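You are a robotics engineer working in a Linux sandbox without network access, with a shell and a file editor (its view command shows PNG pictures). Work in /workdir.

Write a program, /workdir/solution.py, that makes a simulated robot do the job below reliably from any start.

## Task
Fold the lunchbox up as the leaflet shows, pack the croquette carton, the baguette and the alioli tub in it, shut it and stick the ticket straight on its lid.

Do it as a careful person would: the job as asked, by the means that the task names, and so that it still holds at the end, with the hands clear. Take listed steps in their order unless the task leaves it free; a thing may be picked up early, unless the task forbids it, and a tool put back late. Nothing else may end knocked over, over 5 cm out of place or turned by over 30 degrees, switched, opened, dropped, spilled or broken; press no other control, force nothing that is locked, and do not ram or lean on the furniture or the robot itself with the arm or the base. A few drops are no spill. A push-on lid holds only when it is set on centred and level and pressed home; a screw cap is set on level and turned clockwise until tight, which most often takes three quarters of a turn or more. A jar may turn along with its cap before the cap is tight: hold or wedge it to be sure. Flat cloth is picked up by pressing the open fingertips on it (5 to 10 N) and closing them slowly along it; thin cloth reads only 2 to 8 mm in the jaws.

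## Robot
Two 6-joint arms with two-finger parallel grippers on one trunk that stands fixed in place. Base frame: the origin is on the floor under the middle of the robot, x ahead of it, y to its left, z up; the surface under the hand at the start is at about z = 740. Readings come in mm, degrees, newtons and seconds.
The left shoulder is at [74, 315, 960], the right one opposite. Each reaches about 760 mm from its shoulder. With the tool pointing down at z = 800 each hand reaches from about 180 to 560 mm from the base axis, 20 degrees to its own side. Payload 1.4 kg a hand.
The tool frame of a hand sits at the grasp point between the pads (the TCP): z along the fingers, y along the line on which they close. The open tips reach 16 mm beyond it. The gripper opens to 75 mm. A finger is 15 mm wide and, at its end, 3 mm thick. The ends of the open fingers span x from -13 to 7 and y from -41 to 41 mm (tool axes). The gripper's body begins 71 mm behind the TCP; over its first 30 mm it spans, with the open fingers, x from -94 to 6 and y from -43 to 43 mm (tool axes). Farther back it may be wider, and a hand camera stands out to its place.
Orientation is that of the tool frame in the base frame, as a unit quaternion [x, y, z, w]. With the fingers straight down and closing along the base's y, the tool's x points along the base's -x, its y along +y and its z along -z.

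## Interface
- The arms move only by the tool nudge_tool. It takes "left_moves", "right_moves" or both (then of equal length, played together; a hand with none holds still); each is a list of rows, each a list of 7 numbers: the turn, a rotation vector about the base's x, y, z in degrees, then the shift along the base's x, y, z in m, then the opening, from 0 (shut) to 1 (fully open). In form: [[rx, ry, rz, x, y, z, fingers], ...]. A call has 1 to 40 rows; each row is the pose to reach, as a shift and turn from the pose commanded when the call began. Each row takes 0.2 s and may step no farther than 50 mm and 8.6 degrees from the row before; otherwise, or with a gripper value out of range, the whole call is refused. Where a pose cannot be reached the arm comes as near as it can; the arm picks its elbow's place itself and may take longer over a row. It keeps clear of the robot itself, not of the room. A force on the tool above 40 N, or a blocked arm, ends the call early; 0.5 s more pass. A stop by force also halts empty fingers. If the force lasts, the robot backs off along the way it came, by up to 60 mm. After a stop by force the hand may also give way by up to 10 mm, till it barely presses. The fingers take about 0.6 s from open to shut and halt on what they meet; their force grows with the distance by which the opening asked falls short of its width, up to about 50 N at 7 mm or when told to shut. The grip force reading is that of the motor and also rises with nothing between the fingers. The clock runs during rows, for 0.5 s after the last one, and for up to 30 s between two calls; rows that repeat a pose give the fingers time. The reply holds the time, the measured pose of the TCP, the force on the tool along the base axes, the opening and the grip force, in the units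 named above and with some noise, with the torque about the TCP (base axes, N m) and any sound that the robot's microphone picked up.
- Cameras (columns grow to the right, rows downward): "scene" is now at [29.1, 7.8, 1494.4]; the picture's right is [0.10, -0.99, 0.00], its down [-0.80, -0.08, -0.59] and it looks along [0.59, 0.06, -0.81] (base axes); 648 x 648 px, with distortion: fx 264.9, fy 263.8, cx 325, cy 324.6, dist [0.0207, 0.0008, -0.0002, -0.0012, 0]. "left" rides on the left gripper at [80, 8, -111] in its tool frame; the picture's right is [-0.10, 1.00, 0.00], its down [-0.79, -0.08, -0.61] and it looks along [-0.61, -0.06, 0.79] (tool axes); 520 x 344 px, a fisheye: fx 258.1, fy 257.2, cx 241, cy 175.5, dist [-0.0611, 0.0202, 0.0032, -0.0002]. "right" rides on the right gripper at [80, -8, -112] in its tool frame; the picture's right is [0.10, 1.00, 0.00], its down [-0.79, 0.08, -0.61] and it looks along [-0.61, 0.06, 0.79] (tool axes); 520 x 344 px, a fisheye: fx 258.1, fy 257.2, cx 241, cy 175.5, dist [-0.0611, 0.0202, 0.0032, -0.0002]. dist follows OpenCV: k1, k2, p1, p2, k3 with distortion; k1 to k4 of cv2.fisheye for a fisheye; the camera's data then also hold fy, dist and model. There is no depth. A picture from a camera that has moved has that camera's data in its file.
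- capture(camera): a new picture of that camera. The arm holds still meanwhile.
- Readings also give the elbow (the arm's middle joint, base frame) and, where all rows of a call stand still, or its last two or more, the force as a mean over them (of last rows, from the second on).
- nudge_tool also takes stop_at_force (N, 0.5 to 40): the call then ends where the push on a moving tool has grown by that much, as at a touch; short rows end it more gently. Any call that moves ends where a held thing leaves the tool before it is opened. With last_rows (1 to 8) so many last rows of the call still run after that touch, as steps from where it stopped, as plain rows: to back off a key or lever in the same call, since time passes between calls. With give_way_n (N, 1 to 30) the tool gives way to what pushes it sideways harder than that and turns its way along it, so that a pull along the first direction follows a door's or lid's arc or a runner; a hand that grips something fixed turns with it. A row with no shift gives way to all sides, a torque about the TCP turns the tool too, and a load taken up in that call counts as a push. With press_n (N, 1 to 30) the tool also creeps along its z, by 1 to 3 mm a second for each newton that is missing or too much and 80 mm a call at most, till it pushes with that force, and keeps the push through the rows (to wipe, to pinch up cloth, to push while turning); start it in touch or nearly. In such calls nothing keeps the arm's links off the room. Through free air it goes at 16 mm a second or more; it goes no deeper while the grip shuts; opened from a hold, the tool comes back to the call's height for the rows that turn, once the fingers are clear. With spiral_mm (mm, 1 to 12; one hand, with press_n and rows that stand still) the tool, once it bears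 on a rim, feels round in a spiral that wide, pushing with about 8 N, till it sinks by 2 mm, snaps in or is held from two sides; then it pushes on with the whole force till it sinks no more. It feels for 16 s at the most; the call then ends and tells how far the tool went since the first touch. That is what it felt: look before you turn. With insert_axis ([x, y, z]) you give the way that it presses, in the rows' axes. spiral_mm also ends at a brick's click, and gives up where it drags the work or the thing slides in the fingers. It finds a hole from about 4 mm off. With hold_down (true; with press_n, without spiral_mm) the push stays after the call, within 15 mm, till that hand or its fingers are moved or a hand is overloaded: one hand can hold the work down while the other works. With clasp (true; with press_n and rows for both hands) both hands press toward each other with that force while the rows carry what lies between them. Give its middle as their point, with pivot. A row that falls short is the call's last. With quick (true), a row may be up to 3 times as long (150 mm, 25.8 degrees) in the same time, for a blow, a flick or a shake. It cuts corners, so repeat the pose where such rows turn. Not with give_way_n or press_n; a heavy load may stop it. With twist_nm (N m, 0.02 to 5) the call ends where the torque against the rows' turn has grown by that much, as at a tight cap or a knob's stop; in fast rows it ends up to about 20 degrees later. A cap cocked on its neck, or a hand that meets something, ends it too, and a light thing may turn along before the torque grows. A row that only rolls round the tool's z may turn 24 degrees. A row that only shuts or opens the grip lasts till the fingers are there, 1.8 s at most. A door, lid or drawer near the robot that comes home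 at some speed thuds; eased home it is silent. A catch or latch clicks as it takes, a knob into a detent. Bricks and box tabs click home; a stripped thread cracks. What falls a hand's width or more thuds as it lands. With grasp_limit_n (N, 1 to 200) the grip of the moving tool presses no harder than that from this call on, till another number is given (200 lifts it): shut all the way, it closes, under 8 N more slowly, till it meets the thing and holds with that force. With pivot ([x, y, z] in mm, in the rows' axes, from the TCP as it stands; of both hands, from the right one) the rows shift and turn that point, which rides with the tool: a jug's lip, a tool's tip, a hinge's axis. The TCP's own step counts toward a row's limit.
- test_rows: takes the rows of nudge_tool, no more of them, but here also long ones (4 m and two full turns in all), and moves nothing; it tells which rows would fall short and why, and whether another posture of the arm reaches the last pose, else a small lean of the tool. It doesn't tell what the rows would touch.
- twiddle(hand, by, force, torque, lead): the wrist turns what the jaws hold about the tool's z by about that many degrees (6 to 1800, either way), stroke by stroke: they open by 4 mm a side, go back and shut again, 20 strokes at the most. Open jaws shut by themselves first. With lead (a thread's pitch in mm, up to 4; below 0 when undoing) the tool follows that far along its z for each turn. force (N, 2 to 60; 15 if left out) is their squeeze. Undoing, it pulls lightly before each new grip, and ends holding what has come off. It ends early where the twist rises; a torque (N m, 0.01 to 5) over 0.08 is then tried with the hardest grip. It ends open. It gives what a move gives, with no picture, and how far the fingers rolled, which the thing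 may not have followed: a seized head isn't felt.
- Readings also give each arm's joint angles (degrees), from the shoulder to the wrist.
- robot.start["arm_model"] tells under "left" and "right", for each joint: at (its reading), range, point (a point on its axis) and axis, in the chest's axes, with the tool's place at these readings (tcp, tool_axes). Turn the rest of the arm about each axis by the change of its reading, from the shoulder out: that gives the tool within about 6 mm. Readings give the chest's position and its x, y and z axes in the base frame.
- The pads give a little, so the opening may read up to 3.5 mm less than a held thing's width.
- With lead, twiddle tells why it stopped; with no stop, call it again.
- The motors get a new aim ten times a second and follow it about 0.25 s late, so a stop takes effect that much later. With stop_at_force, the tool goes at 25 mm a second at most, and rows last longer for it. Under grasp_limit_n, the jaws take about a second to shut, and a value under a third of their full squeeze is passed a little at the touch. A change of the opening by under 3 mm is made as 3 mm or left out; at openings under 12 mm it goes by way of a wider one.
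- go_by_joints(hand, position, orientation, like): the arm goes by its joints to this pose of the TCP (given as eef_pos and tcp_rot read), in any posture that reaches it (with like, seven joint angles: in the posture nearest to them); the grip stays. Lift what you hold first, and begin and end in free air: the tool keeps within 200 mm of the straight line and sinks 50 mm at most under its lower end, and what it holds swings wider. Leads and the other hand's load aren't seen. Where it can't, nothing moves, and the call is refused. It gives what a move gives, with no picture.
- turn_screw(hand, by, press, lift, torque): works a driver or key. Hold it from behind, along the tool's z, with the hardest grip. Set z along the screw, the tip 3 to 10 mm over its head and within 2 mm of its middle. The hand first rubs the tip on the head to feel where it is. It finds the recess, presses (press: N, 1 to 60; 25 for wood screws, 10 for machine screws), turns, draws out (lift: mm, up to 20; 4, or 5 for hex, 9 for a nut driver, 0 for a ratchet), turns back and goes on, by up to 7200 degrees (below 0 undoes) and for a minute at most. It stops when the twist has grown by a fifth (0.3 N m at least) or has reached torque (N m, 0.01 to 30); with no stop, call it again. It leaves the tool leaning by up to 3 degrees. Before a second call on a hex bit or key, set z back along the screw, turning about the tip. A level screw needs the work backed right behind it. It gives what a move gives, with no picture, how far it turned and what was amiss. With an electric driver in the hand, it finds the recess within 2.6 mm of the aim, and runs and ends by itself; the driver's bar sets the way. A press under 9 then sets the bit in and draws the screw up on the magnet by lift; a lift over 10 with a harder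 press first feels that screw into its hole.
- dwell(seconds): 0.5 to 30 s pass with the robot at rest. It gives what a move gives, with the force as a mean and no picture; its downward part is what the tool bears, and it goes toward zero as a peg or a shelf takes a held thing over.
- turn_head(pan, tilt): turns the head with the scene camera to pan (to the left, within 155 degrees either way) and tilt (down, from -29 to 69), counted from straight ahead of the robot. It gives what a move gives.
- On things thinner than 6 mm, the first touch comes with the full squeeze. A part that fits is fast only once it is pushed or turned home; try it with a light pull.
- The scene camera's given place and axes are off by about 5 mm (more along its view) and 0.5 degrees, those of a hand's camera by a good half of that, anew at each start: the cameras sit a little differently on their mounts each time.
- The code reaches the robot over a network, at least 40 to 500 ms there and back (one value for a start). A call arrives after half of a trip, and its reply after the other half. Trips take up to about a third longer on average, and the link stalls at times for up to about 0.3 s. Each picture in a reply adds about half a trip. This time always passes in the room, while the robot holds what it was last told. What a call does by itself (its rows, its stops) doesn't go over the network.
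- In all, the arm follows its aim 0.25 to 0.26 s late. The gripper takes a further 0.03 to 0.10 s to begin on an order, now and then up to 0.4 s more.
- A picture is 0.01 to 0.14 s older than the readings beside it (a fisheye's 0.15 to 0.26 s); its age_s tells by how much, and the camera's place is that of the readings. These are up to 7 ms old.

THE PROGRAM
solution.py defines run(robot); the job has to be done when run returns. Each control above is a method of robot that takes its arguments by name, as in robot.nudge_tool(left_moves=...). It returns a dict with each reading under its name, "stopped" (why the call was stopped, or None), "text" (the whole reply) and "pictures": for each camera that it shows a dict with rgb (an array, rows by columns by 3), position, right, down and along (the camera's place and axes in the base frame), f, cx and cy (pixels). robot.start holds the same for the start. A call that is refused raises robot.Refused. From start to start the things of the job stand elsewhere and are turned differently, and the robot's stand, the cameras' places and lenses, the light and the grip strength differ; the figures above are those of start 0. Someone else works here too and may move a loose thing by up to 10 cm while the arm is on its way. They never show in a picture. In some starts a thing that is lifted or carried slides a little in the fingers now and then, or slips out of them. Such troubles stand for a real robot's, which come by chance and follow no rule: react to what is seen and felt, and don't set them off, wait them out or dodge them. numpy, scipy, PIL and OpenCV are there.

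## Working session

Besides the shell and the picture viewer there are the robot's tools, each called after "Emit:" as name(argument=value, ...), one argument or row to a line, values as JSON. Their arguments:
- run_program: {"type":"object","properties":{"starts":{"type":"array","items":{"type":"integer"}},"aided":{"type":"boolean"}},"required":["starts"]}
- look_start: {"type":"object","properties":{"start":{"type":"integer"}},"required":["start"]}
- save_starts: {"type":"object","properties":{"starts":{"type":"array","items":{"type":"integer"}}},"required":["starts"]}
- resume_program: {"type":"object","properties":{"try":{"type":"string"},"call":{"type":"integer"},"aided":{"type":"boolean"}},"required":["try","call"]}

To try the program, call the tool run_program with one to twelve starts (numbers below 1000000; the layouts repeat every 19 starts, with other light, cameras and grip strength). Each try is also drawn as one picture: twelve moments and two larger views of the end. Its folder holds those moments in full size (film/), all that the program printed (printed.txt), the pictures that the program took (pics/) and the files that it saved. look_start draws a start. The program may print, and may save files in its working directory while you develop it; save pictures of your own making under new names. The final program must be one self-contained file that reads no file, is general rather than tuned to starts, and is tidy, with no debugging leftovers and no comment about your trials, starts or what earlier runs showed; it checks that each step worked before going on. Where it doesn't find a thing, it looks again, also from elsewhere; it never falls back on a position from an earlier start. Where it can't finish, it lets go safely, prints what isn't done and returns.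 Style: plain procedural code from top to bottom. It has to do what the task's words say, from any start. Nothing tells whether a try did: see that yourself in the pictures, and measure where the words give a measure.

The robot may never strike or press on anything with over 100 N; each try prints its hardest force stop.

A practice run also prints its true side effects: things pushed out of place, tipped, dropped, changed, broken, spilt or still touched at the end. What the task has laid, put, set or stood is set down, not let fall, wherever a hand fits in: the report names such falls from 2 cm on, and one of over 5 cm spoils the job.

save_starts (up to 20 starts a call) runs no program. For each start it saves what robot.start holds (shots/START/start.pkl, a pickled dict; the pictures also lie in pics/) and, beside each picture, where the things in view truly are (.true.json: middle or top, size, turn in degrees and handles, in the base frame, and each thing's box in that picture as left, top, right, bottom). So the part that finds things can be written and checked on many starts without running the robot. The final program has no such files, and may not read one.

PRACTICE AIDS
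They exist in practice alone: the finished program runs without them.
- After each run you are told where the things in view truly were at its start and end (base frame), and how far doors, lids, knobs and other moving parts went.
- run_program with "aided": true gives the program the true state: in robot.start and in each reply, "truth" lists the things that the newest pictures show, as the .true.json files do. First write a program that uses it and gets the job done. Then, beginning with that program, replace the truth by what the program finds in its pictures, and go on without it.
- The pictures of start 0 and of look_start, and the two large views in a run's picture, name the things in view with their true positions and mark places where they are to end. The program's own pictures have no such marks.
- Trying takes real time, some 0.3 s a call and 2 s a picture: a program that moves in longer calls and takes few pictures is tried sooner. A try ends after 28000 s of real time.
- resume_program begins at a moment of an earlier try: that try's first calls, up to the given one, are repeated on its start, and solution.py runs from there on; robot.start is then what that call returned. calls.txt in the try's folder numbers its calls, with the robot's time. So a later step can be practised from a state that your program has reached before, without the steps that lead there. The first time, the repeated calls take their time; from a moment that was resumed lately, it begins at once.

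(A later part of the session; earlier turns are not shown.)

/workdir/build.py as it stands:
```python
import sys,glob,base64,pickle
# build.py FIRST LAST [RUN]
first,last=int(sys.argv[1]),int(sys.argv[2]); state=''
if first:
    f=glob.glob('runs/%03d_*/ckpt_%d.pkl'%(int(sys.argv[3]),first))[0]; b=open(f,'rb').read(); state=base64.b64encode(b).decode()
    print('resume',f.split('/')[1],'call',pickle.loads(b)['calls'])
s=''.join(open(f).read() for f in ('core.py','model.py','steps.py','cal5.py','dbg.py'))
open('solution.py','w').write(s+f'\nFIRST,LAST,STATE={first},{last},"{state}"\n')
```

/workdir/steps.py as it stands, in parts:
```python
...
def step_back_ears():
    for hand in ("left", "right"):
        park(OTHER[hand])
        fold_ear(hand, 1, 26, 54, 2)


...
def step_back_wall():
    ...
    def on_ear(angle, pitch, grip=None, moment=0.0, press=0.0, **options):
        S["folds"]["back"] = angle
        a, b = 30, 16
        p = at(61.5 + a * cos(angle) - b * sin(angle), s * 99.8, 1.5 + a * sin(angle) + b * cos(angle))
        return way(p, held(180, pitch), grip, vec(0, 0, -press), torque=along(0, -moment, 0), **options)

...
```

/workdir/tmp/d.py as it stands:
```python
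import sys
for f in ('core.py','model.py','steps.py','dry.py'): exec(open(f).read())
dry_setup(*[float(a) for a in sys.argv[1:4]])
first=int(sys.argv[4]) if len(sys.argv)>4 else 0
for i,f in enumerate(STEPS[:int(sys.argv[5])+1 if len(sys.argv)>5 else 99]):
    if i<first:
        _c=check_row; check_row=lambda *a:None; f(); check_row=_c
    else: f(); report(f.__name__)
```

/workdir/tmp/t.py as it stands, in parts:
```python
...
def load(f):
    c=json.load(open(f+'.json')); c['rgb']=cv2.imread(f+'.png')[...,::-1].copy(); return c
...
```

View /workdir/start0/pics/000_scene.png

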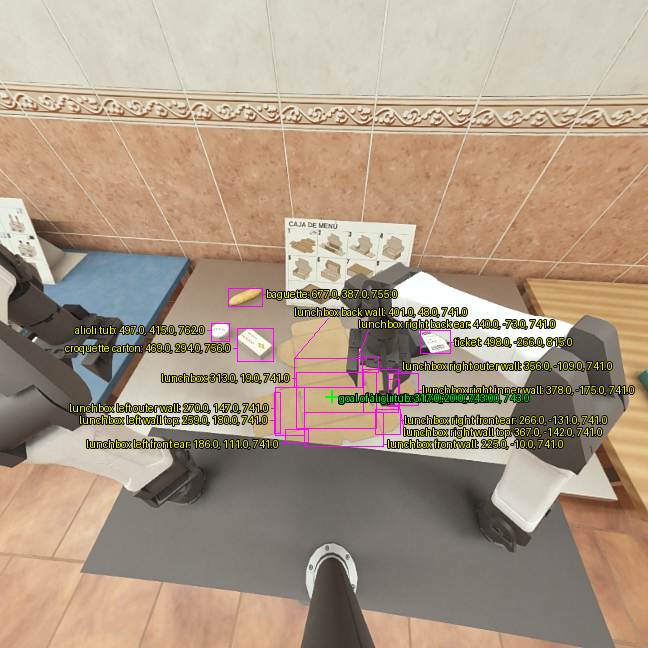

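```bash
cd /workdir && ls runs tmp shots/5 shots/5/pics && python3 -c "
import json
for t in json.load(open('shots/5/pics/000_scene.true.json')): print(t)
" | head -60
```

```text
runs:
002_start4
003_start4
004_start16
005_start5
006_start5
007_start5
008_start5
009_start5
010_start5
011_start5
012_start5
013_start5
014_start5
015_start5
016_start5
017_start5
018_start5
019_start5
020_start5
021_start5
022_start5
023_start5

shots/5:
pics
start.pkl

shots/5/pics:
000_left.json
000_left.png
000_left.true.json
000_right.json
000_right.png
000_right.true.json
000_scene.json
000_scene.png
000_scene.true.json

tmp:
a.png
all0.png
all1.png
b.png
calfit.pkl
d.py
fit0.py
k.py
lay.py
m.py
r.py
sheet.py
steps_old1.py
t.py
time_s
things
```

```bash
cd /workdir && cat shots/5/pics/000_scene.true.json | head -c 6000; echo; ls runs/002_start4/pics runs/003_start4/pics runs/004_start16/pics; cat tmp/sheet.py; cat lib0.py; cat tmp/fit0.py
```

```text
{"time_s": 0.0, "things": [{"name": "lunchbox", "centre": [352.0, 15.0, 741.0], "size": [206.0, 123.0, 3.0], "yaw": -94.0, "tilt": 0, "foot_top_z": [740.0, 743.0], "box": [293, 336, 368, 384]}, {"name": "croquette carton", "centre": [649.0, 225.0, 756.0], "size": [110.0, 52.0, 32.0], "yaw": -86.0, "tilt": 0, "foot_top_z": [740.0, 772.0], "box": [259, 266, 293, 283]}, {"name": "lunchbox inside", "top": [356.0, 14.0, 743.0], "size": [162.0, 96.0], "yaw": -94.0}, {"name": "baguette", "centre": [661.0, 354.0, 755.0], "size": [129.0, 41.0, 31.0], "yaw": 151.0, "tilt": 0, "foot_top_z": [740.0, 771.0]}, {"name": "alioli tub", "centre": [465.0, 390.0, 762.0], "size": [56.0, 56.0, 43.0], "yaw": 42.0, "tilt": 0, "foot_top_z": [740.0, 783.0], "box": [202, 303, 222, 324]}, {"name": "ticket", "centre": [598.0, -298.0, 815.0], "size": [60.0, 80.0, 0.0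], "yaw": -98.0, "tilt": 0, "foot_top_z": [815.0, 816.0]}, {"name": "lunchbox left inner wall", "centre": [365.0, 218.0, 741.0], "handles": [[367.0, 242.0, 741.0]], "moves": "turns", "axis": [1.0, -0.06, 0.0], "pivot": [363.0, 187.0, 741.0], "now": 0.0, "shut_open": [90.0, 0.0], "box": [248, 332, 278, 369]}, {"name": "lunchbox right front ear", "centre": [252.0, -107.0, 741.0], "handles": [[255.0, -129.0, 741.0]], "moves": "turns", "axis": [-1.0, 0.06, 0.0], "pivot": [252.0, -79.0, 741.0], "now": -0.0, "shut_open": [90.0, 0.0], "box": [364, 384, 386, 406]}, {"name": "lunchbox left wall top", "centre": [363.0, 184.0, 741.0], "moves": "turns", "axis": [1.0, -0.06, 0.0], "pivot": [363.0, 181.0, 741.0], "now": 0.0, "shut_open": [90.0, 0.0], "box": [269, 334, 280, 370]}, {"name": "lunchbox left outer wall", "centre": [361.0, 149.0, 741.0], "moves": "turns", "axis": [1.0, -0.06, 0.0], "pivot": [359.0, 118.0, 741.0], "now": 0.0, "shut_open": [90.0, 0.0], "box": [271, 333, 301, 374]}, {"name": "lunchbox front wall", "centre": [260.0, 21.0, 741.0], "moves": "turns", "axis": [0.06, 1.0, 0.0], "pivot": [291.0, 19.0, 741.0], "now": 0.0, "shut_open": [90.0, 0.0], "box": [289, 374, 365, 406]}, {"name": "lunchbox right outer wall", "centre": [343.0, -120.0, 741.0], "moves": "turns", "axis": [-1.0, 0.06, 0.0], "pivot": [345.0, -88.0, 741.0], "now": 0.0, "shut_open": [90.0, 0.0], "box": [366, 344, 390, 387]}, {"name": "lunchbox right wall top", "centre": [341.0, -155.0, 741.0], "moves": "turns", "axis": [-1.0, 0.06, 0.0], "pivot": [341.0, -151.0, 741.0], "now": 0.0, "shut_open": [90.0, 0.0], "box": [389, 354, 392, 386]}, {"name": "lunchbox left back ear", "centre": [452.0, 136.0, 741.0], "handles": [[449.0, 158.0, 741.0]], "moves": "turns", "axis": [1.0, -0.06, 0.0], "pivot": [452.0, 108.0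, 741.0], "now": 0.0, "shut_open": [90.0, 0.0], "box": [284, 318, 305, 336]}, {"name": "lunchbox left front ear", "centre": [269.0, 148.0, 741.0], "handles": [[274.0, 169.0, 741.0]], "moves": "turns", "axis": [1.0, -0.06, 0.0], "pivot": [265.0, 120.0, 741.0], "now": -0.0, "shut_open": [90.0, 0.0], "box": [270, 372, 293, 395]}, {"name": "lunchbox right inner wall", "centre": [339.0, -189.0, 741.0], "handles": [[337.0, -212.0, 741.0]], "moves": "turns", "axis": [-1.0, 0.06, 0.0], "pivot": [341.0, -158.0, 741.0], "now": 0.0, "shut_open": [90.0, 0.0], "box": [391, 349, 415, 387]}]}
runs/002_start4/pics:
000_left.json
000_left.png
000_right.json
000_right.png
000_scene.json
000_scene.png

runs/003_start4/pics:
000_left.json
000_left.png
000_right.json
000_right.png
000_scene.json
000_scene.png
002_right.json
002_right.png
005_right.json
005_right.png
007_right.json
007_right.png
009_right.json
009_right.png
012_right.json
012_right.png
014_right.json
014_right.png
015_scene.json
015_scene.png

runs/004_start16/pics:
000_left.json
000_left.png
000_right.json
000_right.png
000_scene.json
000_scene.png
003_right.json
003_right.png
006_right.json
006_right.png
008_right.json
008_right.png
010_right.json
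010_right.png
012_right.json
012_right.png
015_right.json
015_right.png
017_right.json
017_right.png
019_right.json
019_right.png
025_left.json
025_left.png
026_right.json
026_right.png
028_left.json
028_left.png
029_right.json
029_right.png
032_left.json
032_left.png
033_right.json
033_right.png
035_left.json
035_left.png
036_right.json
036_right.png
039_left.json
039_left.png
040_right.json
040_right.png
import sys,glob,cv2,numpy as np,os
# usage: sheet.py run [cams] [first] [last] [cols]
run=sorted(glob.glob('runs/%03d_*'%int(sys.argv[1])))[0]
cams=sys.argv[2] if len(sys.argv)>2 else 'srl'
fs=[f for f in sorted(glob.glob(run+'/pics/*.png'),key=lambda f:int(os.path.basename(f).split('_')[0])) if os.path.basename(f).split('_')[1][0] in cams and not os.path.basename(f).startswith('000')]
a=int(sys.argv[3]) if len(sys.argv)>3 else 0; b=int(sys.argv[4]) if len(sys.argv)>4 else 999
cols=int(sys.argv[5]) if len(sys.argv)>5 else 4
print(len(fs),'pics'); fs=fs[a:b]
import json
ims=[]
for f in fs:
    im=cv2.imread(f)
    if 'scene' in f:
        c=json.load(open(f[:-3]+'json')); X=(np.array([380,0,780])-c['position'])@np.c_[c['right'],c['down'],c['along']]
        x,y=int(c['cx']+c['f']*X[0]/X[2]),int(c['cy']+c['f']*X[1]/X[2])
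        im=im[y-80:y+70,x-100:x+100]; im=cv2.resize(im,(400,300),interpolation=cv2.INTER_CUBIC)
    else: im=cv2.resize(im[::-1,::-1][:,30:490],(400,300),interpolation=cv2.INTER_AREA)
    cv2.putText(im,os.path.basename(f)[:-4],(4,16),0,0.55,(0,0,255),2); ims.append(im)
while len(ims)%cols: ims.append(ims[0]*0)
cv2.imwrite('tmp/a.png',np.vstack([np.hstack(ims[i:i+cols]) for i in range(0,len(ims),cols)]))
import numpy as np, cv2
from scipy.spatial.transform import Rotation as Rot
from scipy.optimize import least_squares
np.set_printoptions(precision=1, suppress=True, linewidth=200)
A=np.array
def rv(v): return Rot.from_rotvec(np.radians(v)).as_matrix()
def tov(R): return np.degrees(Rot.from_matrix(R).as_rotvec())
DOWN=np.diag([-1.,1,-1])
def unit(v):
    v=A(v,float); return v/np.linalg.norm(v)
def frame(z,x):
    z=unit(z); x=A(x,float); x=unit(x-z*(x@z)); return np.c_[x,np.cross(z,x),z]
J=[0,1,3,4,5,6]
class Kin:
    def __init__(s,start,hand):
        m=start['arm_model'][hand]
        s.at=A(m['at'])[J]; s.rng=A(m['range'])[J]; s.pt=A(m['point'])[J]+[0,0,960]; s.ax=A(m['axis'])[J]
        s.ax/=np.linalg.norm(s.ax,axis=1)[:,None]
        s.tcp=A(m['tcp'])+[0,0,960]; s.R0=Rot.from_matrix(A(m['tool_axes']).T).as_matrix()
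    def fk(s,q,full=False):
        R=np.eye(3); t=np.zeros(3); P=[];X=[]
        for i in range(6):
            P.append(R@s.pt[i]+t); X.append(R@s.ax[i])
            Ri=cv2.Rodrigues(s.ax[i]*np.radians(q[i]-s.at[i]))[0]
            t=t+R@(s.pt[i]-Ri@s.pt[i]); R=R@Ri
        if full: return R@s.tcp+t,R@s.R0,A(P),A(X)
        return R@s.tcp+t,R@s.R0
    def ik(s,p,R,q0=None,it=60):
        q=A(s.at if q0 is None else q0,float).copy()
        for _ in range(it):
            pp,RR,P,X=s.fk(q,True)
            e=np.r_[p-pp,200*cv2.Rodrigues(R@RR.T)[0].ravel()]
            if np.linalg.norm(e)<0.05: break
            Jm=np.r_[np.cross(X,pp-P).T,200*X.T]
            dq=np.degrees(np.linalg.solve(Jm.T@Jm+100*np.eye(6),Jm.T@e))
            dq*=min(1,20/np.abs(dq).max())
            q=np.clip(q+dq,s.rng[:,0],s.rng[:,1])
        return q,np.linalg.norm(e)
class Bot:
    def __init__(s,robot):
        s.r=robot; s.last=robot.start
        s.cmd={h:s.pose(h) for h in ('left','right')}
        s.grip={h:min(1,s.last[h+'_finger_gap']/75) for h in ('left','right')}
    def pose(s,h):
        return A(s.last[h+'_eef_pos'],float),Rot.from_quat(s.last[h+'_tcp_rot']).as_matrix()
    def rows(s,h,wps,step=40,turn=7):
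        p,R=s.cmd[h]; g=s.grip[h]; out=[]
        for (p1,R1,g1) in wps:
            p1=p if p1 is None else A(p1,float); R1=R if R1 is None else R1; g1=g if g1 is None else g1
            v=tov(R1@R.T); n=int(max(1,np.ceil(np.linalg.norm(p1-p)/step),np.ceil(np.linalg.norm(v)/turn)))
            for i in range(1,n+1): out.append((p+(p1-p)*i/n,rv(v*i/n)@R,g1))
            p,R,g=p1,R1,g1
        return out
    def move(s,left=None,right=None,step=40,turn=7,**kw):
        T={h:s.rows(h,w,step,turn) for h,w in (('left',left),('right',right)) if w}
        n=max(len(t) for t in T.values())
        for t in T.values(): t+= [t[-1]]*(n-len(t))
        for i in range(0,n,40):
            a={}
            for h,t in T.items():
                p0,R0=s.cmd[h]
                a[h+'_moves']=[[*map(float,tov(R@R0.T)),*map(float,(p-p0)/1000),float(g)] for p,R,g in t[i:i+40]]
            s.last=s.r.nudge_tool(**a,**kw)
            for h,t in T.items():
                p,R,g=t[i:i+40][-1]; s.cmd[h]=(p,R); s.grip[h]=g
            if s.last['stopped']:
                print('STOPPED',s.last['stopped'])
                for h in T: s.cmd[h]=s.pose(h)
                break
        return s.last
    def show(s,tag=''):
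        for h in ('left','right'):
            p,R=s.pose(h); print(tag,h,p,'err',p-s.cmd[h][0],tov(R@s.cmd[h][1].T),'F',s.last[h+'_contact_force'],'gap',s.last[h+'_finger_gap'],'q',s.last[h+'_joint angles'])
CAM_AL=A([-0.61,-0.06,0.79])
def cam_R(c):
    return Rot.from_matrix(np.c_[c['right'],c['down'],c['along']]).as_matrix()
def proj_c(c,X):
    X=np.atleast_2d(X); k=c['dist']
    if c['model']=='fisheye':
        r=np.hypot(X[:,0],X[:,1])+1e-9; t=np.arctan2(r,X[:,2]); t2=t*t
        s=t*(1+t2*(k[0]+t2*(k[1]+t2*(k[2]+t2*k[3]))))/r
        x,y=X[:,0]*s,X[:,1]*s
    else:
        a,b=X[:,0]/X[:,2],X[:,1]/X[:,2]; r2=a*a+b*b; s=1+r2*(k[0]+r2*(k[1]+r2*k[4]))
        x=a*s+2*k[2]*a*b+k[3]*(r2+2*a*a); y=b*s+k[2]*(r2+2*b*b)+2*k[3]*a*b
    return np.c_[c['f']*x+c['cx'],c['fy']*y+c['cy']]
def proj(c,P): return proj_c(c,(np.atleast_2d(P)-A(c['position']))@cam_R(c))
def rays_c(c,uv):
    uv=np.atleast_2d(A(uv,float)); k=A(c['dist'],float)
    x=(uv[:,0]-c['cx'])/c['f']; y=(uv[:,1]-c['cy'])/c['fy']
    if c['model']=='fisheye':
        td=np.hypot(x,y)+1e-9; t=td.copy()
        for _ in range(12):
            t2=t*t; t=td/(1+t2*(k[0]+t2*(k[1]+t2*(k[2]+t2*k[3]))))
        return np.c_[x/td*np.sin(t),y/td*np.sin(t),np.cos(t)]
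    n=cv2.undistortPoints(np.c_[x,y][:,None],np.eye(3),k)[:,0]
    d=np.c_[n,np.ones(len(n))]; return d/np.linalg.norm(d,axis=1)[:,None]
def back(c,uv,z):
    d=rays_c(c,uv)@cam_R(c).T; o=A(c['position'])
    return o+d*((z-o[2])/d[:,2])[:,None]
exec(open('lib0.py').read()); exec(open('boxm.py').read())
import pickle
from scipy.ndimage import map_coordinates
def flat_outline(step=6):
    sc=4; m=np.zeros((520*sc,520*sc),np.uint8)
    for P in PANELS.values(): cv2.fillPoly(m,[((P['poly'][:,:2]+[180,260])*sc*16).astype(np.int32)],1,8,4)
    m=cv2.morphologyEx(m,cv2.MORPH_CLOSE,np.ones((21,21)))
    pts=[];nrm=[]
    for P in PANELS.values():
        for a,b in zip(P['poly'],np.roll(P['poly'],-1,0)):
            L=np.linalg.norm(b-a)
            if L<8: continue
            t=(b-a)/L; n=A([t[1],-t[0],0])
            k=max(1,int(L/step))
            for s in (np.arange(k)+.5)/k:
                p=a+(b-a)*s
                ins=lambda d:m[int((p[1]+d*n[1]+260)*sc),int((p[0]+d*n[0]+180)*sc)]
                if ins(2) and not ins(-2) and not ins(-6): pts.append(p);nrm.append(-n)
                elif ins(-2) and not ins(2) and not ins(6): pts.append(p);nrm.append(n)
    return A(pts),A(nrm)
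OP,ON=flat_outline()
def feats(c):
    im=cv2.GaussianBlur(c['rgb'].astype(np.float32),(0,0),0.7)+3
    ch=np.log(im[...,1]/im[...,2])
    dark=im.max(2)<85
    dark=cv2.dilate(dark.astype(np.uint8),np.ones((5,5)))
    return ch,dark
def match(c,F,Rc,pc,P,N,rng):
    ch,dark=F
    uv=proj_c(c,(P-pc)@Rc); T=np.cross(N,[0,0,1]); t=proj_c(c,(P+T-pc)@Rc)-uv; t/=np.linalg.norm(t,axis=1)[:,None]
    n=np.c_[t[:,1],-t[:,0]]; n*=np.sign(((proj_c(c,(P+N-pc)@Rc)-uv)*n).sum(1))[:,None]
    s=np.arange(-rng-3,rng+3.1,0.5); X=uv[:,None]+s[None,:,None]*n[:,None]
    v=map_coordinates(ch,[X[...,1],X[...,0]],order=1,cval=0); d=map_coordinates(dark,[X[...,1],X[...,0]],order=0,cval=1)
    g=(v[:,:-4]-v[:,4:])*(1-np.maximum(d[:,:-4],d[:,4:]))*(v[:,:-4]<0.55); sm=s[2:-2]
    k=np.argmax(g*np.exp(-0.5*(sm/(rng*1.2))**2),1); i=np.arange(len(k)); k=np.clip(k,2,len(sm)-3)
    w=np.clip(A([g[i,k+j] for j in range(-2,3)])-0.6*g[i,k],0,9)+1e-9
    off=sm[k]+0.5*(w*np.arange(-2,3)[:,None]).sum(0)/w.sum(0)
    ok=(g[i,k]>0.07)&(d[:,len(s)//2]==0)
    return ok,uv+n*off[:,None],n
def fit_cam(c,P,N,R0,p0,ranges=(35,25,15,8,4,3,3)):
    F=feats(c); x=np.zeros(6)
    for rng in ranges:
        ok,U,n=match(c,F,rv(x[:3])@R0,p0+x[3:],P,N,rng)
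        f=lambda x:np.r_[((proj_c(c,(P[ok]-p0-x[3:])@(rv(x[:3])@R0))-U[ok])*n[ok]).sum(1),x[:3]/10,x[3:]/(30 if rng<10 else 2)]
        r=least_squares(f,x,loss='cauchy',f_scale=max(0.5,rng/6)); x=r.x
    return x,ok,r.fun[:-6]
if __name__=='__main__':
    log,pics,start=pickle.load(open('runs/005_start5/cal.pkl','rb'))
    # box pose from all truth points
    T={t['name']:t for t in start['truth']}
    c=A([352,15,743.]); Rb=rv([0,0,-3.7])
    P=OP@Rb.T+c; N=ON@Rb.T; out=[]; res=[[] for _ in OP]
    for h,p,l in pics:
        R0=cam_R(p); p0=A(p['position'])
        x,ok,r=fit_cam(p,P,N,R0,p0)
        Rc=rv(x[:3])@R0; pc=p0+x[3:]
        print(h,'rot',x[:3],'in cam',x[:3]@R0,'pos',x[3:],ok.sum(),'med %.2f'%np.median(abs(r)))
        out.append((h,p,l,Rc,pc))
    pickle.dump((out,start),open('tmp/calfit.pkl','wb'))
    # mean rectified picture
    sc=3
    U,V=np.meshgrid(np.arange(315,-140,-1/sc),np.arange(250,-10,-1/sc),indexing='ij')
    S=0;W=0
    for h,p,l,Rc,pc in out[1:]:
      for sg in (1,-1):
        X=np.c_[U.ravel(),sg*V.ravel(),0*U.ravel()]@Rb.T+c
        uv=proj_c(p,(X-pc)@Rc).astype(np.float32); mx,my=uv[:,0].reshape(U.shape),uv[:,1].reshape(U.shape)
        im=cv2.remap(p['rgb'],mx,my,cv2.INTER_CUBIC).astype(float); ok=cv2.remap(cv2.erode(1-feats(p)[1],np.ones((9,9))),mx,my,cv2.INTER_NEAREST)
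        d=np.linalg.norm(X-pc,axis=1).reshape(U.shape); w=ok*((pc[2]-743)/d)**2*(200/d)**5
        S=S+im*w[...,None]; W=W+w
    m=(S/(W[...,None]+1e-9)); m=np.clip((m-90)*1.9,0,255).astype(np.uint8)[...,::-1].copy()
    for P in PANELS.values():
        for q in P['poly']: cv2.circle(m,(int(round((250-q[1])*sc)),int(round((315-q[0])*sc))),2,(255,0,0),-1)
    for u in range(-130,311,10):
        cv2.line(m,(0,(315-u)*sc),(8,(315-u)*sc),(0,0,255)); 
        if u%20==0: cv2.putText(m,str(u),(10,(315-u)*sc+4),0,0.4,(0,0,255))
    for v in range(0,251,10):
        cv2.line(m,((250-v)*sc,0),((250-v)*sc,8),(0,0,255)); 
        if v%20==0: cv2.putText(m,str(v),((250-v)*sc-10,20),0,0.4,(0,0,255))
    cv2.imwrite('tmp/a.png',m)
```

```bash
cd /workdir && python3 - <<'E'
import cv2,glob,numpy as np
fs=sorted(glob.glob('runs/003_start4/pics/0*_right.png'))[1:]+sorted(glob.glob('runs/004_start16/pics/0*_right.png'))[1:7]
ims=[]
for f in fs:
    im=cv2.imread(f)[::-1,::-1].copy(); im=cv2.resize(im,(390,258)); cv2.putText(im,f[5:8]+' '+f[-13:-4],(4,16),0,0.55,(0,0,255),2); ims.append(im)
while len(ims)%4: ims.append(ims[0]*0)
cv2.imwrite('tmp/a.png',np.vstack([np.hstack(ims[i:i+4]) for i in range(0,len(ims),4)]))
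E
```

```text
(no output)
```

View /workdir/tmp/a.png

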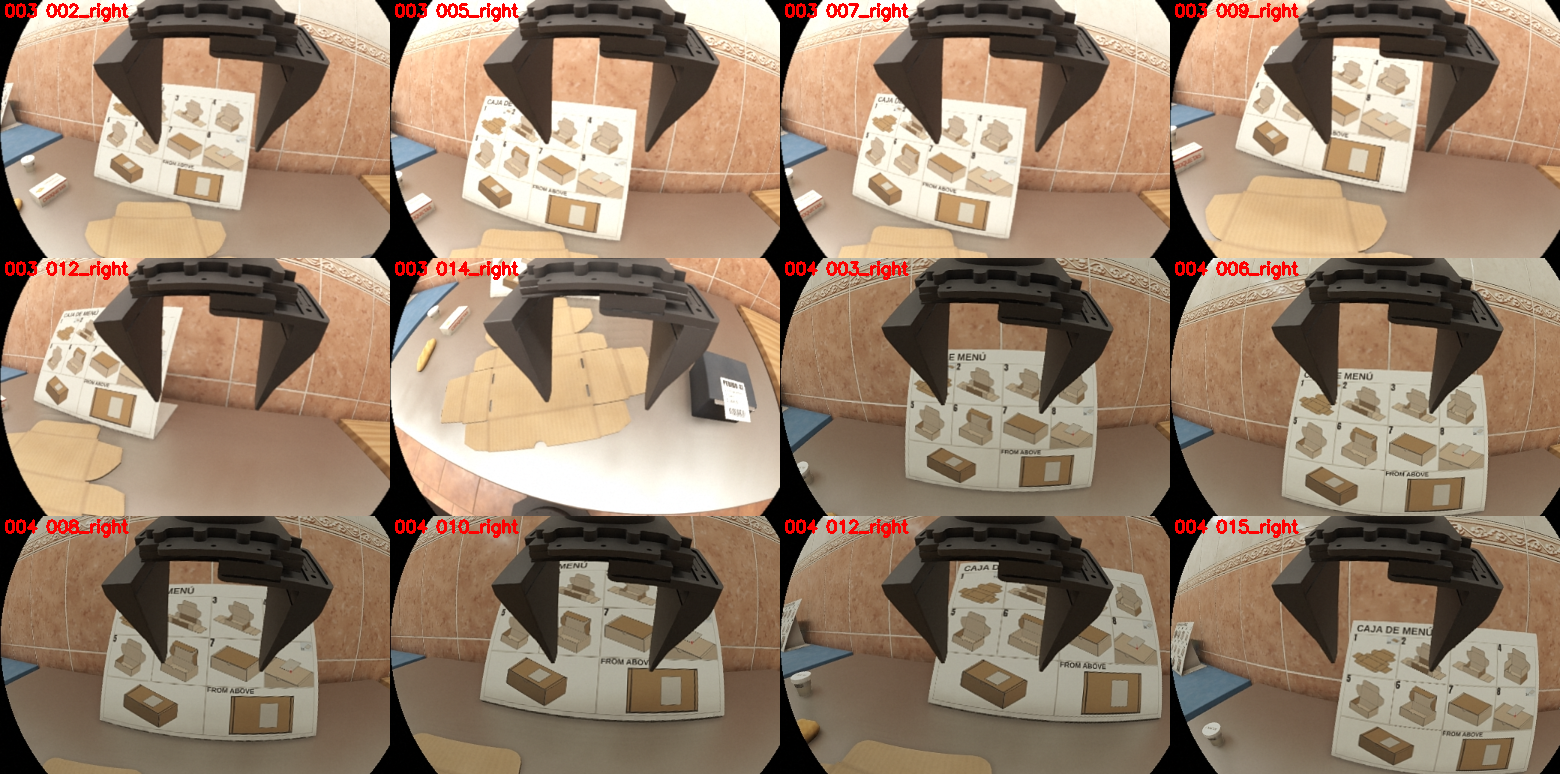

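```bash
cd /workdir && python3 - <<'E'
import cv2,glob,numpy as np
a=cv2.imread('runs/003_start4/pics/007_right.png')[::-1,::-1][115:330,90:330]
b=cv2.imread('runs/004_start16/pics/012_right.png')[::-1,::-1][60:290,190:520]
a=cv2.resize(a,None,fx=3.4,fy=3.4,interpolation=cv2.INTER_CUBIC); b=cv2.resize(b,(int(330*a.shape[0]/230),a.shape[0]),interpolation=cv2.INTER_CUBIC)
cv2.imwrite('tmp/a.png',np.hstack([a,b]))
E
```

```text
(no output)
```

View /workdir/tmp/a.png

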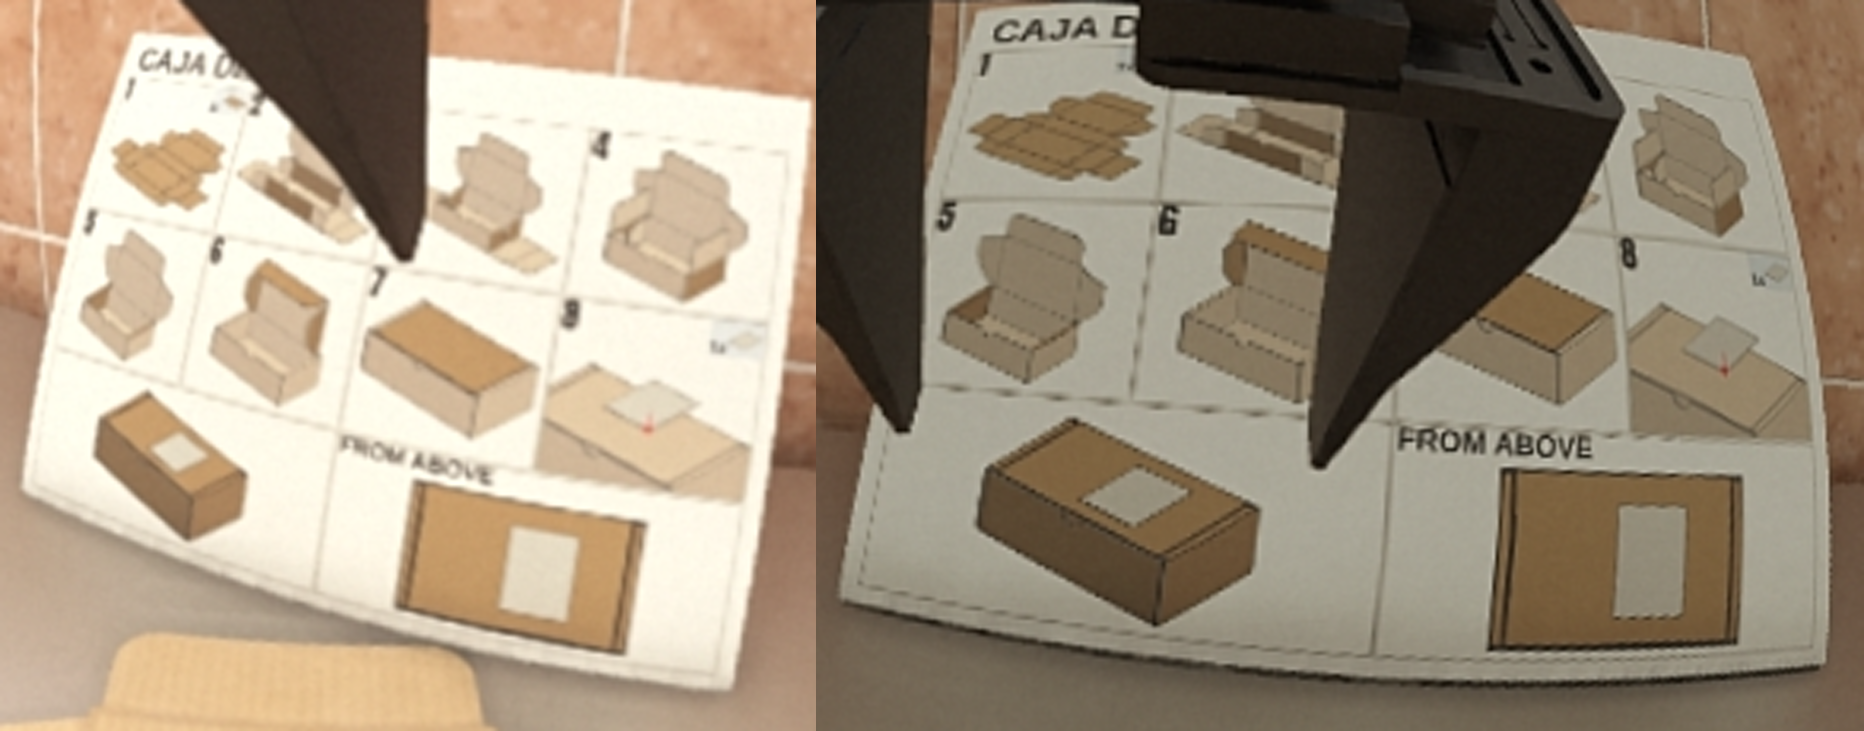

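```bash
cd /workdir && sed -i 's/fold_ear(hand, 1, 26, 54, 2)/fold_ear(hand, 1, 22, 50, 2)/; s/a, b = 30, 16/a, b = 30, 24/' steps.py && python3 tmp/d.py 352 15 -4 && python3 build.py 0 3
```

```text
== step_place t=11 r:[43 26 66 45 90 44]..[44 54 86 69 90 47]
== step_inner_walls t=56 l:[-9 -6 88 21 89 -9]..[ 36  51 121  73 133  37] r:[-9 -6 85 19 89 -9]..[ 40  55 126  71 128  51]
     left left outer 3 finger [ -0. 189.  28.]
     left left inner 7 finger [ -0. 201.   9.]
     right right outer 3 finger [  -0. -189.   28.]
     right right inner 7 finger [  -0. -201.    9.]
MISS right 9 [ 431. -101.  768.] [ 44.  79.  39.  86. 139.  49.]
MISS right 15 [431. -99. 764.] [ 44.  80.  36.  86. 139.  49.]
== step_back_ears t=121 r:[-9 -6 36 13 89 -9]..[ 44  80 113  86 139  49] l:[-9 -6 60 12 89 -9]..[ 43  68 110  71 142  35]
     right table 3 finger [  92. -105.   23.]
     left back 0 finger [ 87. 110.  27.]
     left left back ear 0 finger [ 87. 127.   6.]
     right back 0 finger [  91. -106.   24.]
     right right back ear 0 finger [  87. -127.    6.]
     left table 6 finger [ 87. 110.  27.]
== step_back_wall t=175 l:[ -9  -6 110  71  89  -9]..[ -9  -6 110  71  89  -9] r:[ 24  24  66 -35  88  28]..[ 49  57 143  69 133  39]
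     right lid 1 rail [  38. -100.   32.]
     right right back ear 0 finger [  90. -118.    3.]
     right right wing 1 rail [  38. -100.   32.]
```

Emit:
run_program(
  starts=[5],
  aided=true,
)

```text
start 5: the program ran to its end; ended at 172 s after 120 calls; force stops 0; side effects: none; picture: runs/024_start5/film.png
truly, at the start (base frame, mm): lunchbox middle [352.0, 15.0, 741.0], turned -94.0 degrees; croquette carton middle [649.0, 225.0, 756.0], turned -86.0 degrees; lunchbox inside top [356.0, 14.0, 743.0], turned -94.0 degrees; baguette middle [661.0, 354.0, 755.0], turned 151.0 degrees; alioli tub middle [465.0, 390.0, 762.0], turned 42.0 degrees; ticket middle [598.0, -298.0, 815.0], turned -98.0 degrees; lunchbox left inner wall middle [365.0, 218.0, 741.0], turned to 0.0 degrees (shut 90.0, open 0.0); lunchbox right front ear middle [252.0, -107.0, 741.0], turned to -0.0 degrees (shut 90.0, open 0.0); lunchbox left wall top middle [363.0, 184.0, 741.0], turned to 0.0 degrees (shut 90.0, open 0.0); lunchbox left outer wall middle [361.0, 149.0, 741.0], turned to 0.0 degrees (shut 90.0, open 0.0); lunchbox front wall middle [260.0, 21.0, 741.0], turned to 0.0 degrees (shut 90.0, open 0.0); lunchbox right outer wall middle [343.0, -120.0, 741.0], turned to 0.0 degrees (shut 90.0, open 0.0); lunchbox right wall top middle [341.0, -155.0, 741.0], turned to 0.0 degrees (shut 90.0, open 0.0); lunchbox left back ear middle [452.0, 136.0, 741.0], turned to 0.0 degrees (shut 90.0, open 0.0); lunchbox left front ear middle [269.0, 148.0, 741.0], turned to -0.0 degrees (shut 90.0, open 0.0); lunchbox right inner wall middle [339.0, -189.0, 741.0], turned to 0.0 degrees (shut 90.0, open 0.0)
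truly, at the end (base frame, mm): lunchbox middle [344.0, 33.0, 742.0], turned -94.0 degrees; croquette carton middle [649.0, 225.0, 756.0], turned -86.0 degrees; lunchbox inside top [348.0, 33.0, 743.0], turned -94.0 degrees; baguette middle [661.0, 354.0, 755.0], turned 151.0 degrees; alioli tub middle [465.0, 390.0, 762.0], turned 42.0 degrees; ticket middle [598.0, -298.0, 815.0], turned -98.0 degrees; lunchbox right back ear middle [414.0, -89.0, 774.0], turned to 51.8 degrees (shut 90.0, open 0.0); lunchbox right outer wall middle [334.0, -101.0, 742.0], turned to 0.0 degrees (shut 90.0, open 0.0); lunchbox right wall top middle [331.0, -136.0, 742.0], turned to -0.2 degrees (shut 90.0, open 0.0); lunchbox right inner wall middle [329.0, -168.0, 752.0], turned to 20.1 degrees (shut 90.0, open 0.0); lunchbox right front ear middle [243.0, -87.0, 742.0], turned to 0.0 degrees (shut 90.0, open 0.0); lunchbox right lid wing middle [507.0, -95.0, 797.0], turned to 0.3 degrees (shut 90.0, open 0.0); lunchbox back wall middle [433.0, 27.0, 756.0], turned to 26.8 degrees (shut 90.0, open 0.0); lunchbox front wall middle [251.0, 40.0, 742.0], turned to 0.7 degrees (shut 90.0, open 0.0); lunchbox lid middle [515.0, 21.0, 796.0], turned to -0.6 degrees (shut 90.0, open 0.0); lunchbox left inner wall middle [359.0, 236.0, 749.0], turned to 13.9 degrees (shut 90.0, open 0.0)
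truly, parts that move: lunchbox left inner wall turns from 90 (shut) to 0 (open) degrees: 0 at the start, 0 to 19.5 on the way, 13.9 at the end; lunchbox right front ear turns from 90 (shut) to 0 (open) degrees: -0 at the start, -0 to -0 on the way, 0 at the end; lunchbox left wall top turns from 90 (shut) to 0 (open) degrees: 0 at the start, 0 to 13.7 on the way, 0.2 at the end; lunchbox left outer wall turns from 90 (shut) to 0 (open) degrees: 0 at the start, -0.1 to 0 on the way, 0 at the end; lunchbox front wall turns from 90 (shut) to 0 (open) degrees: 0 at the start, 0 to 1.2 on the way, 0.7 at the end; lunchbox right outer wall turns from 90 (shut) to 0 (open) degrees: 0 at the start, -0.1 to 0.5 on the way, 0 at the end; lunchbox right wall top turns from 90 (shut) to 0 (open) degrees: 0 at the start, -0.2 to 9.6 on the way, -0.2 at the end; lunchbox left back ear turns from 90 (shut) to 0 (open) degrees: 0 at the start, 0 to 52.1 on the way, 8.8 at the end
4 RI=20
===== 2 step_back_ears call 43
  ## at #44 [337.3   5.   -2.7]  LI=14 RI=20
shut t=69 l tip [ 75.2 128.3  -0.8] err [-11.8   5.   -4.4] rot 2.4 F [-2.  2. 26.] M [-90.   1.   7.] gap 62.4
top t=74 l tip [ 79.8 115.9  24.6] err [ 1.2  1.8 -3.1] rot 0.6 F [-0.  4. 12.] M [-11.   3.   1.] gap 52.8
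  ## top #56 [337.3   5.   -2.7]  LBE=52 LI=14
  ## rest #58 [337.3   5.   -2.7]  LBE=11 LI=14
shut t=79 l tip [ 79.2 128.9   4.9] err [ 0.7  2.5 -0.2] rot 0.6 F [-1.  1. 15.] M [-33.   3.   1.] gap 46.2
top t=83 l tip [ 77.9 111.    3.8] err [ -1.1  -4.7 -17.3] rot 2.6 F [-1.  3.  9.] M [ 7.  3. -1.] gap 0.0
  ## top #63 [337.3  13.5  -2.1]  LI=14
  ## rest #65 [337.3  13.5  -2.1]  LI=14
  ## at #67 [336.6  12.5  -2.1]  LBE=9 LI=14 RI=20
shut t=102 r tip [  78.  -127.4   -0.6] err [-9.  -4.  -4.3] rot 2.0 F [-0. -1. 24.] M [71.  4. -7.] gap 61.2
top t=107 r tip [  82.2 -113.1   25.9] err [ 1.8  0.4 -1.4] rot 0.9 F [-1. -3. 14.] M [11. 10.  3.] gap 51.6
  ## top #80 [336.6  13.   -2. ]  RBE=52 RI=20
  ## rest #82 [336.6  13.   -2. ]  RBE=16 RI=20
shut t=112 r tip [  80.2 -128.8    4.1] err [-0.3 -3.2 -1. ] rot 0.9 F [-1. -1. 16.] M [33.  0. -8.] gap 54.3
top t=117 r tip [  81.6 -113.2   25. ] err [1.3 1.9 1. ] rot 0.6 F [-2. -3. 14.] M [15. 12.  6.] gap 53.1
  ## top #87 [335.8  11.8  -1.7]  RBE=62 RI=20
  ## rest #89 [335.8  11.8  -1.7]  RBE=17 RI=20
  ## at #91 [334.7  11.5  -2.1]  LI=14 RBE=22 RI=20
===== 3 step_back_wall call 91
  ## at #92 [334.7  11.5  -2.1]  LI=14 RBE=22 RI=20
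clamped t=133 r tip [ 90.7 -94.7   0.7] err [ 0.7 -0.2 -2.3] rot 0.7 F [-2. -3. 19.] M [ 5. -3. 10.] gap 2.4
  ## clamped #102 [337.3  13.3  -1.3]  RBE=92 RI=20
top t=142 r tip [  45.8 -105.    28. ] err [ -9.2  -5.2 -11.4] rot 2.9 F [-2. -0.  5.] M [ 6. 34. -2.] gap 2.1
  ## top #106 [312.4   3.8  -0.3]  back=58 front=1 RBE=92 RI=20
  ## rest #108 [328.   29.5  -3.3] tilt 16 back=21 front=1 RBE=69 RI=20
top t=153 r tip [ 45.  -95.3  43.6] err [3.1 4.5 9.1] rot 2.1 F [-4. -0. 11.] M [-11.  16.   5.] gap 2.1
  ## top #111 [337.7  18.   -3.8]  back=65 front=1 lid=-1 RBE=88 RI=20
  ## rest #113 [341.3  33.4  -5.2] tilt 14 back=25 front=1 lid=-1 RBE=68 RI=20
top t=164 r tip [ 37.5 -97.1  34. ] err [-2.2  2.7  0.9] rot 0.4 F [-2.  1.  7.] M [-3. 16.  4.] gap 2.1
  ## top #116 [336.1  15.3  -3. ]  back=67 front=1 lid=-1 RBE=89 RI=20
  ## rest #118 [346.6  32.7  -3.6] tilt 9 back=27 front=1 lid=-1 RBE=66 RI=20
  ## at #120 [343.9  33.2  -4.3]  back=27 front=1 LI=14 lid=-1 RBE=52 RI=20
```

```bash
cd /workdir && python3 tmp/sheet.py 24 rl 0 24 4
```

```text
22 pics
```

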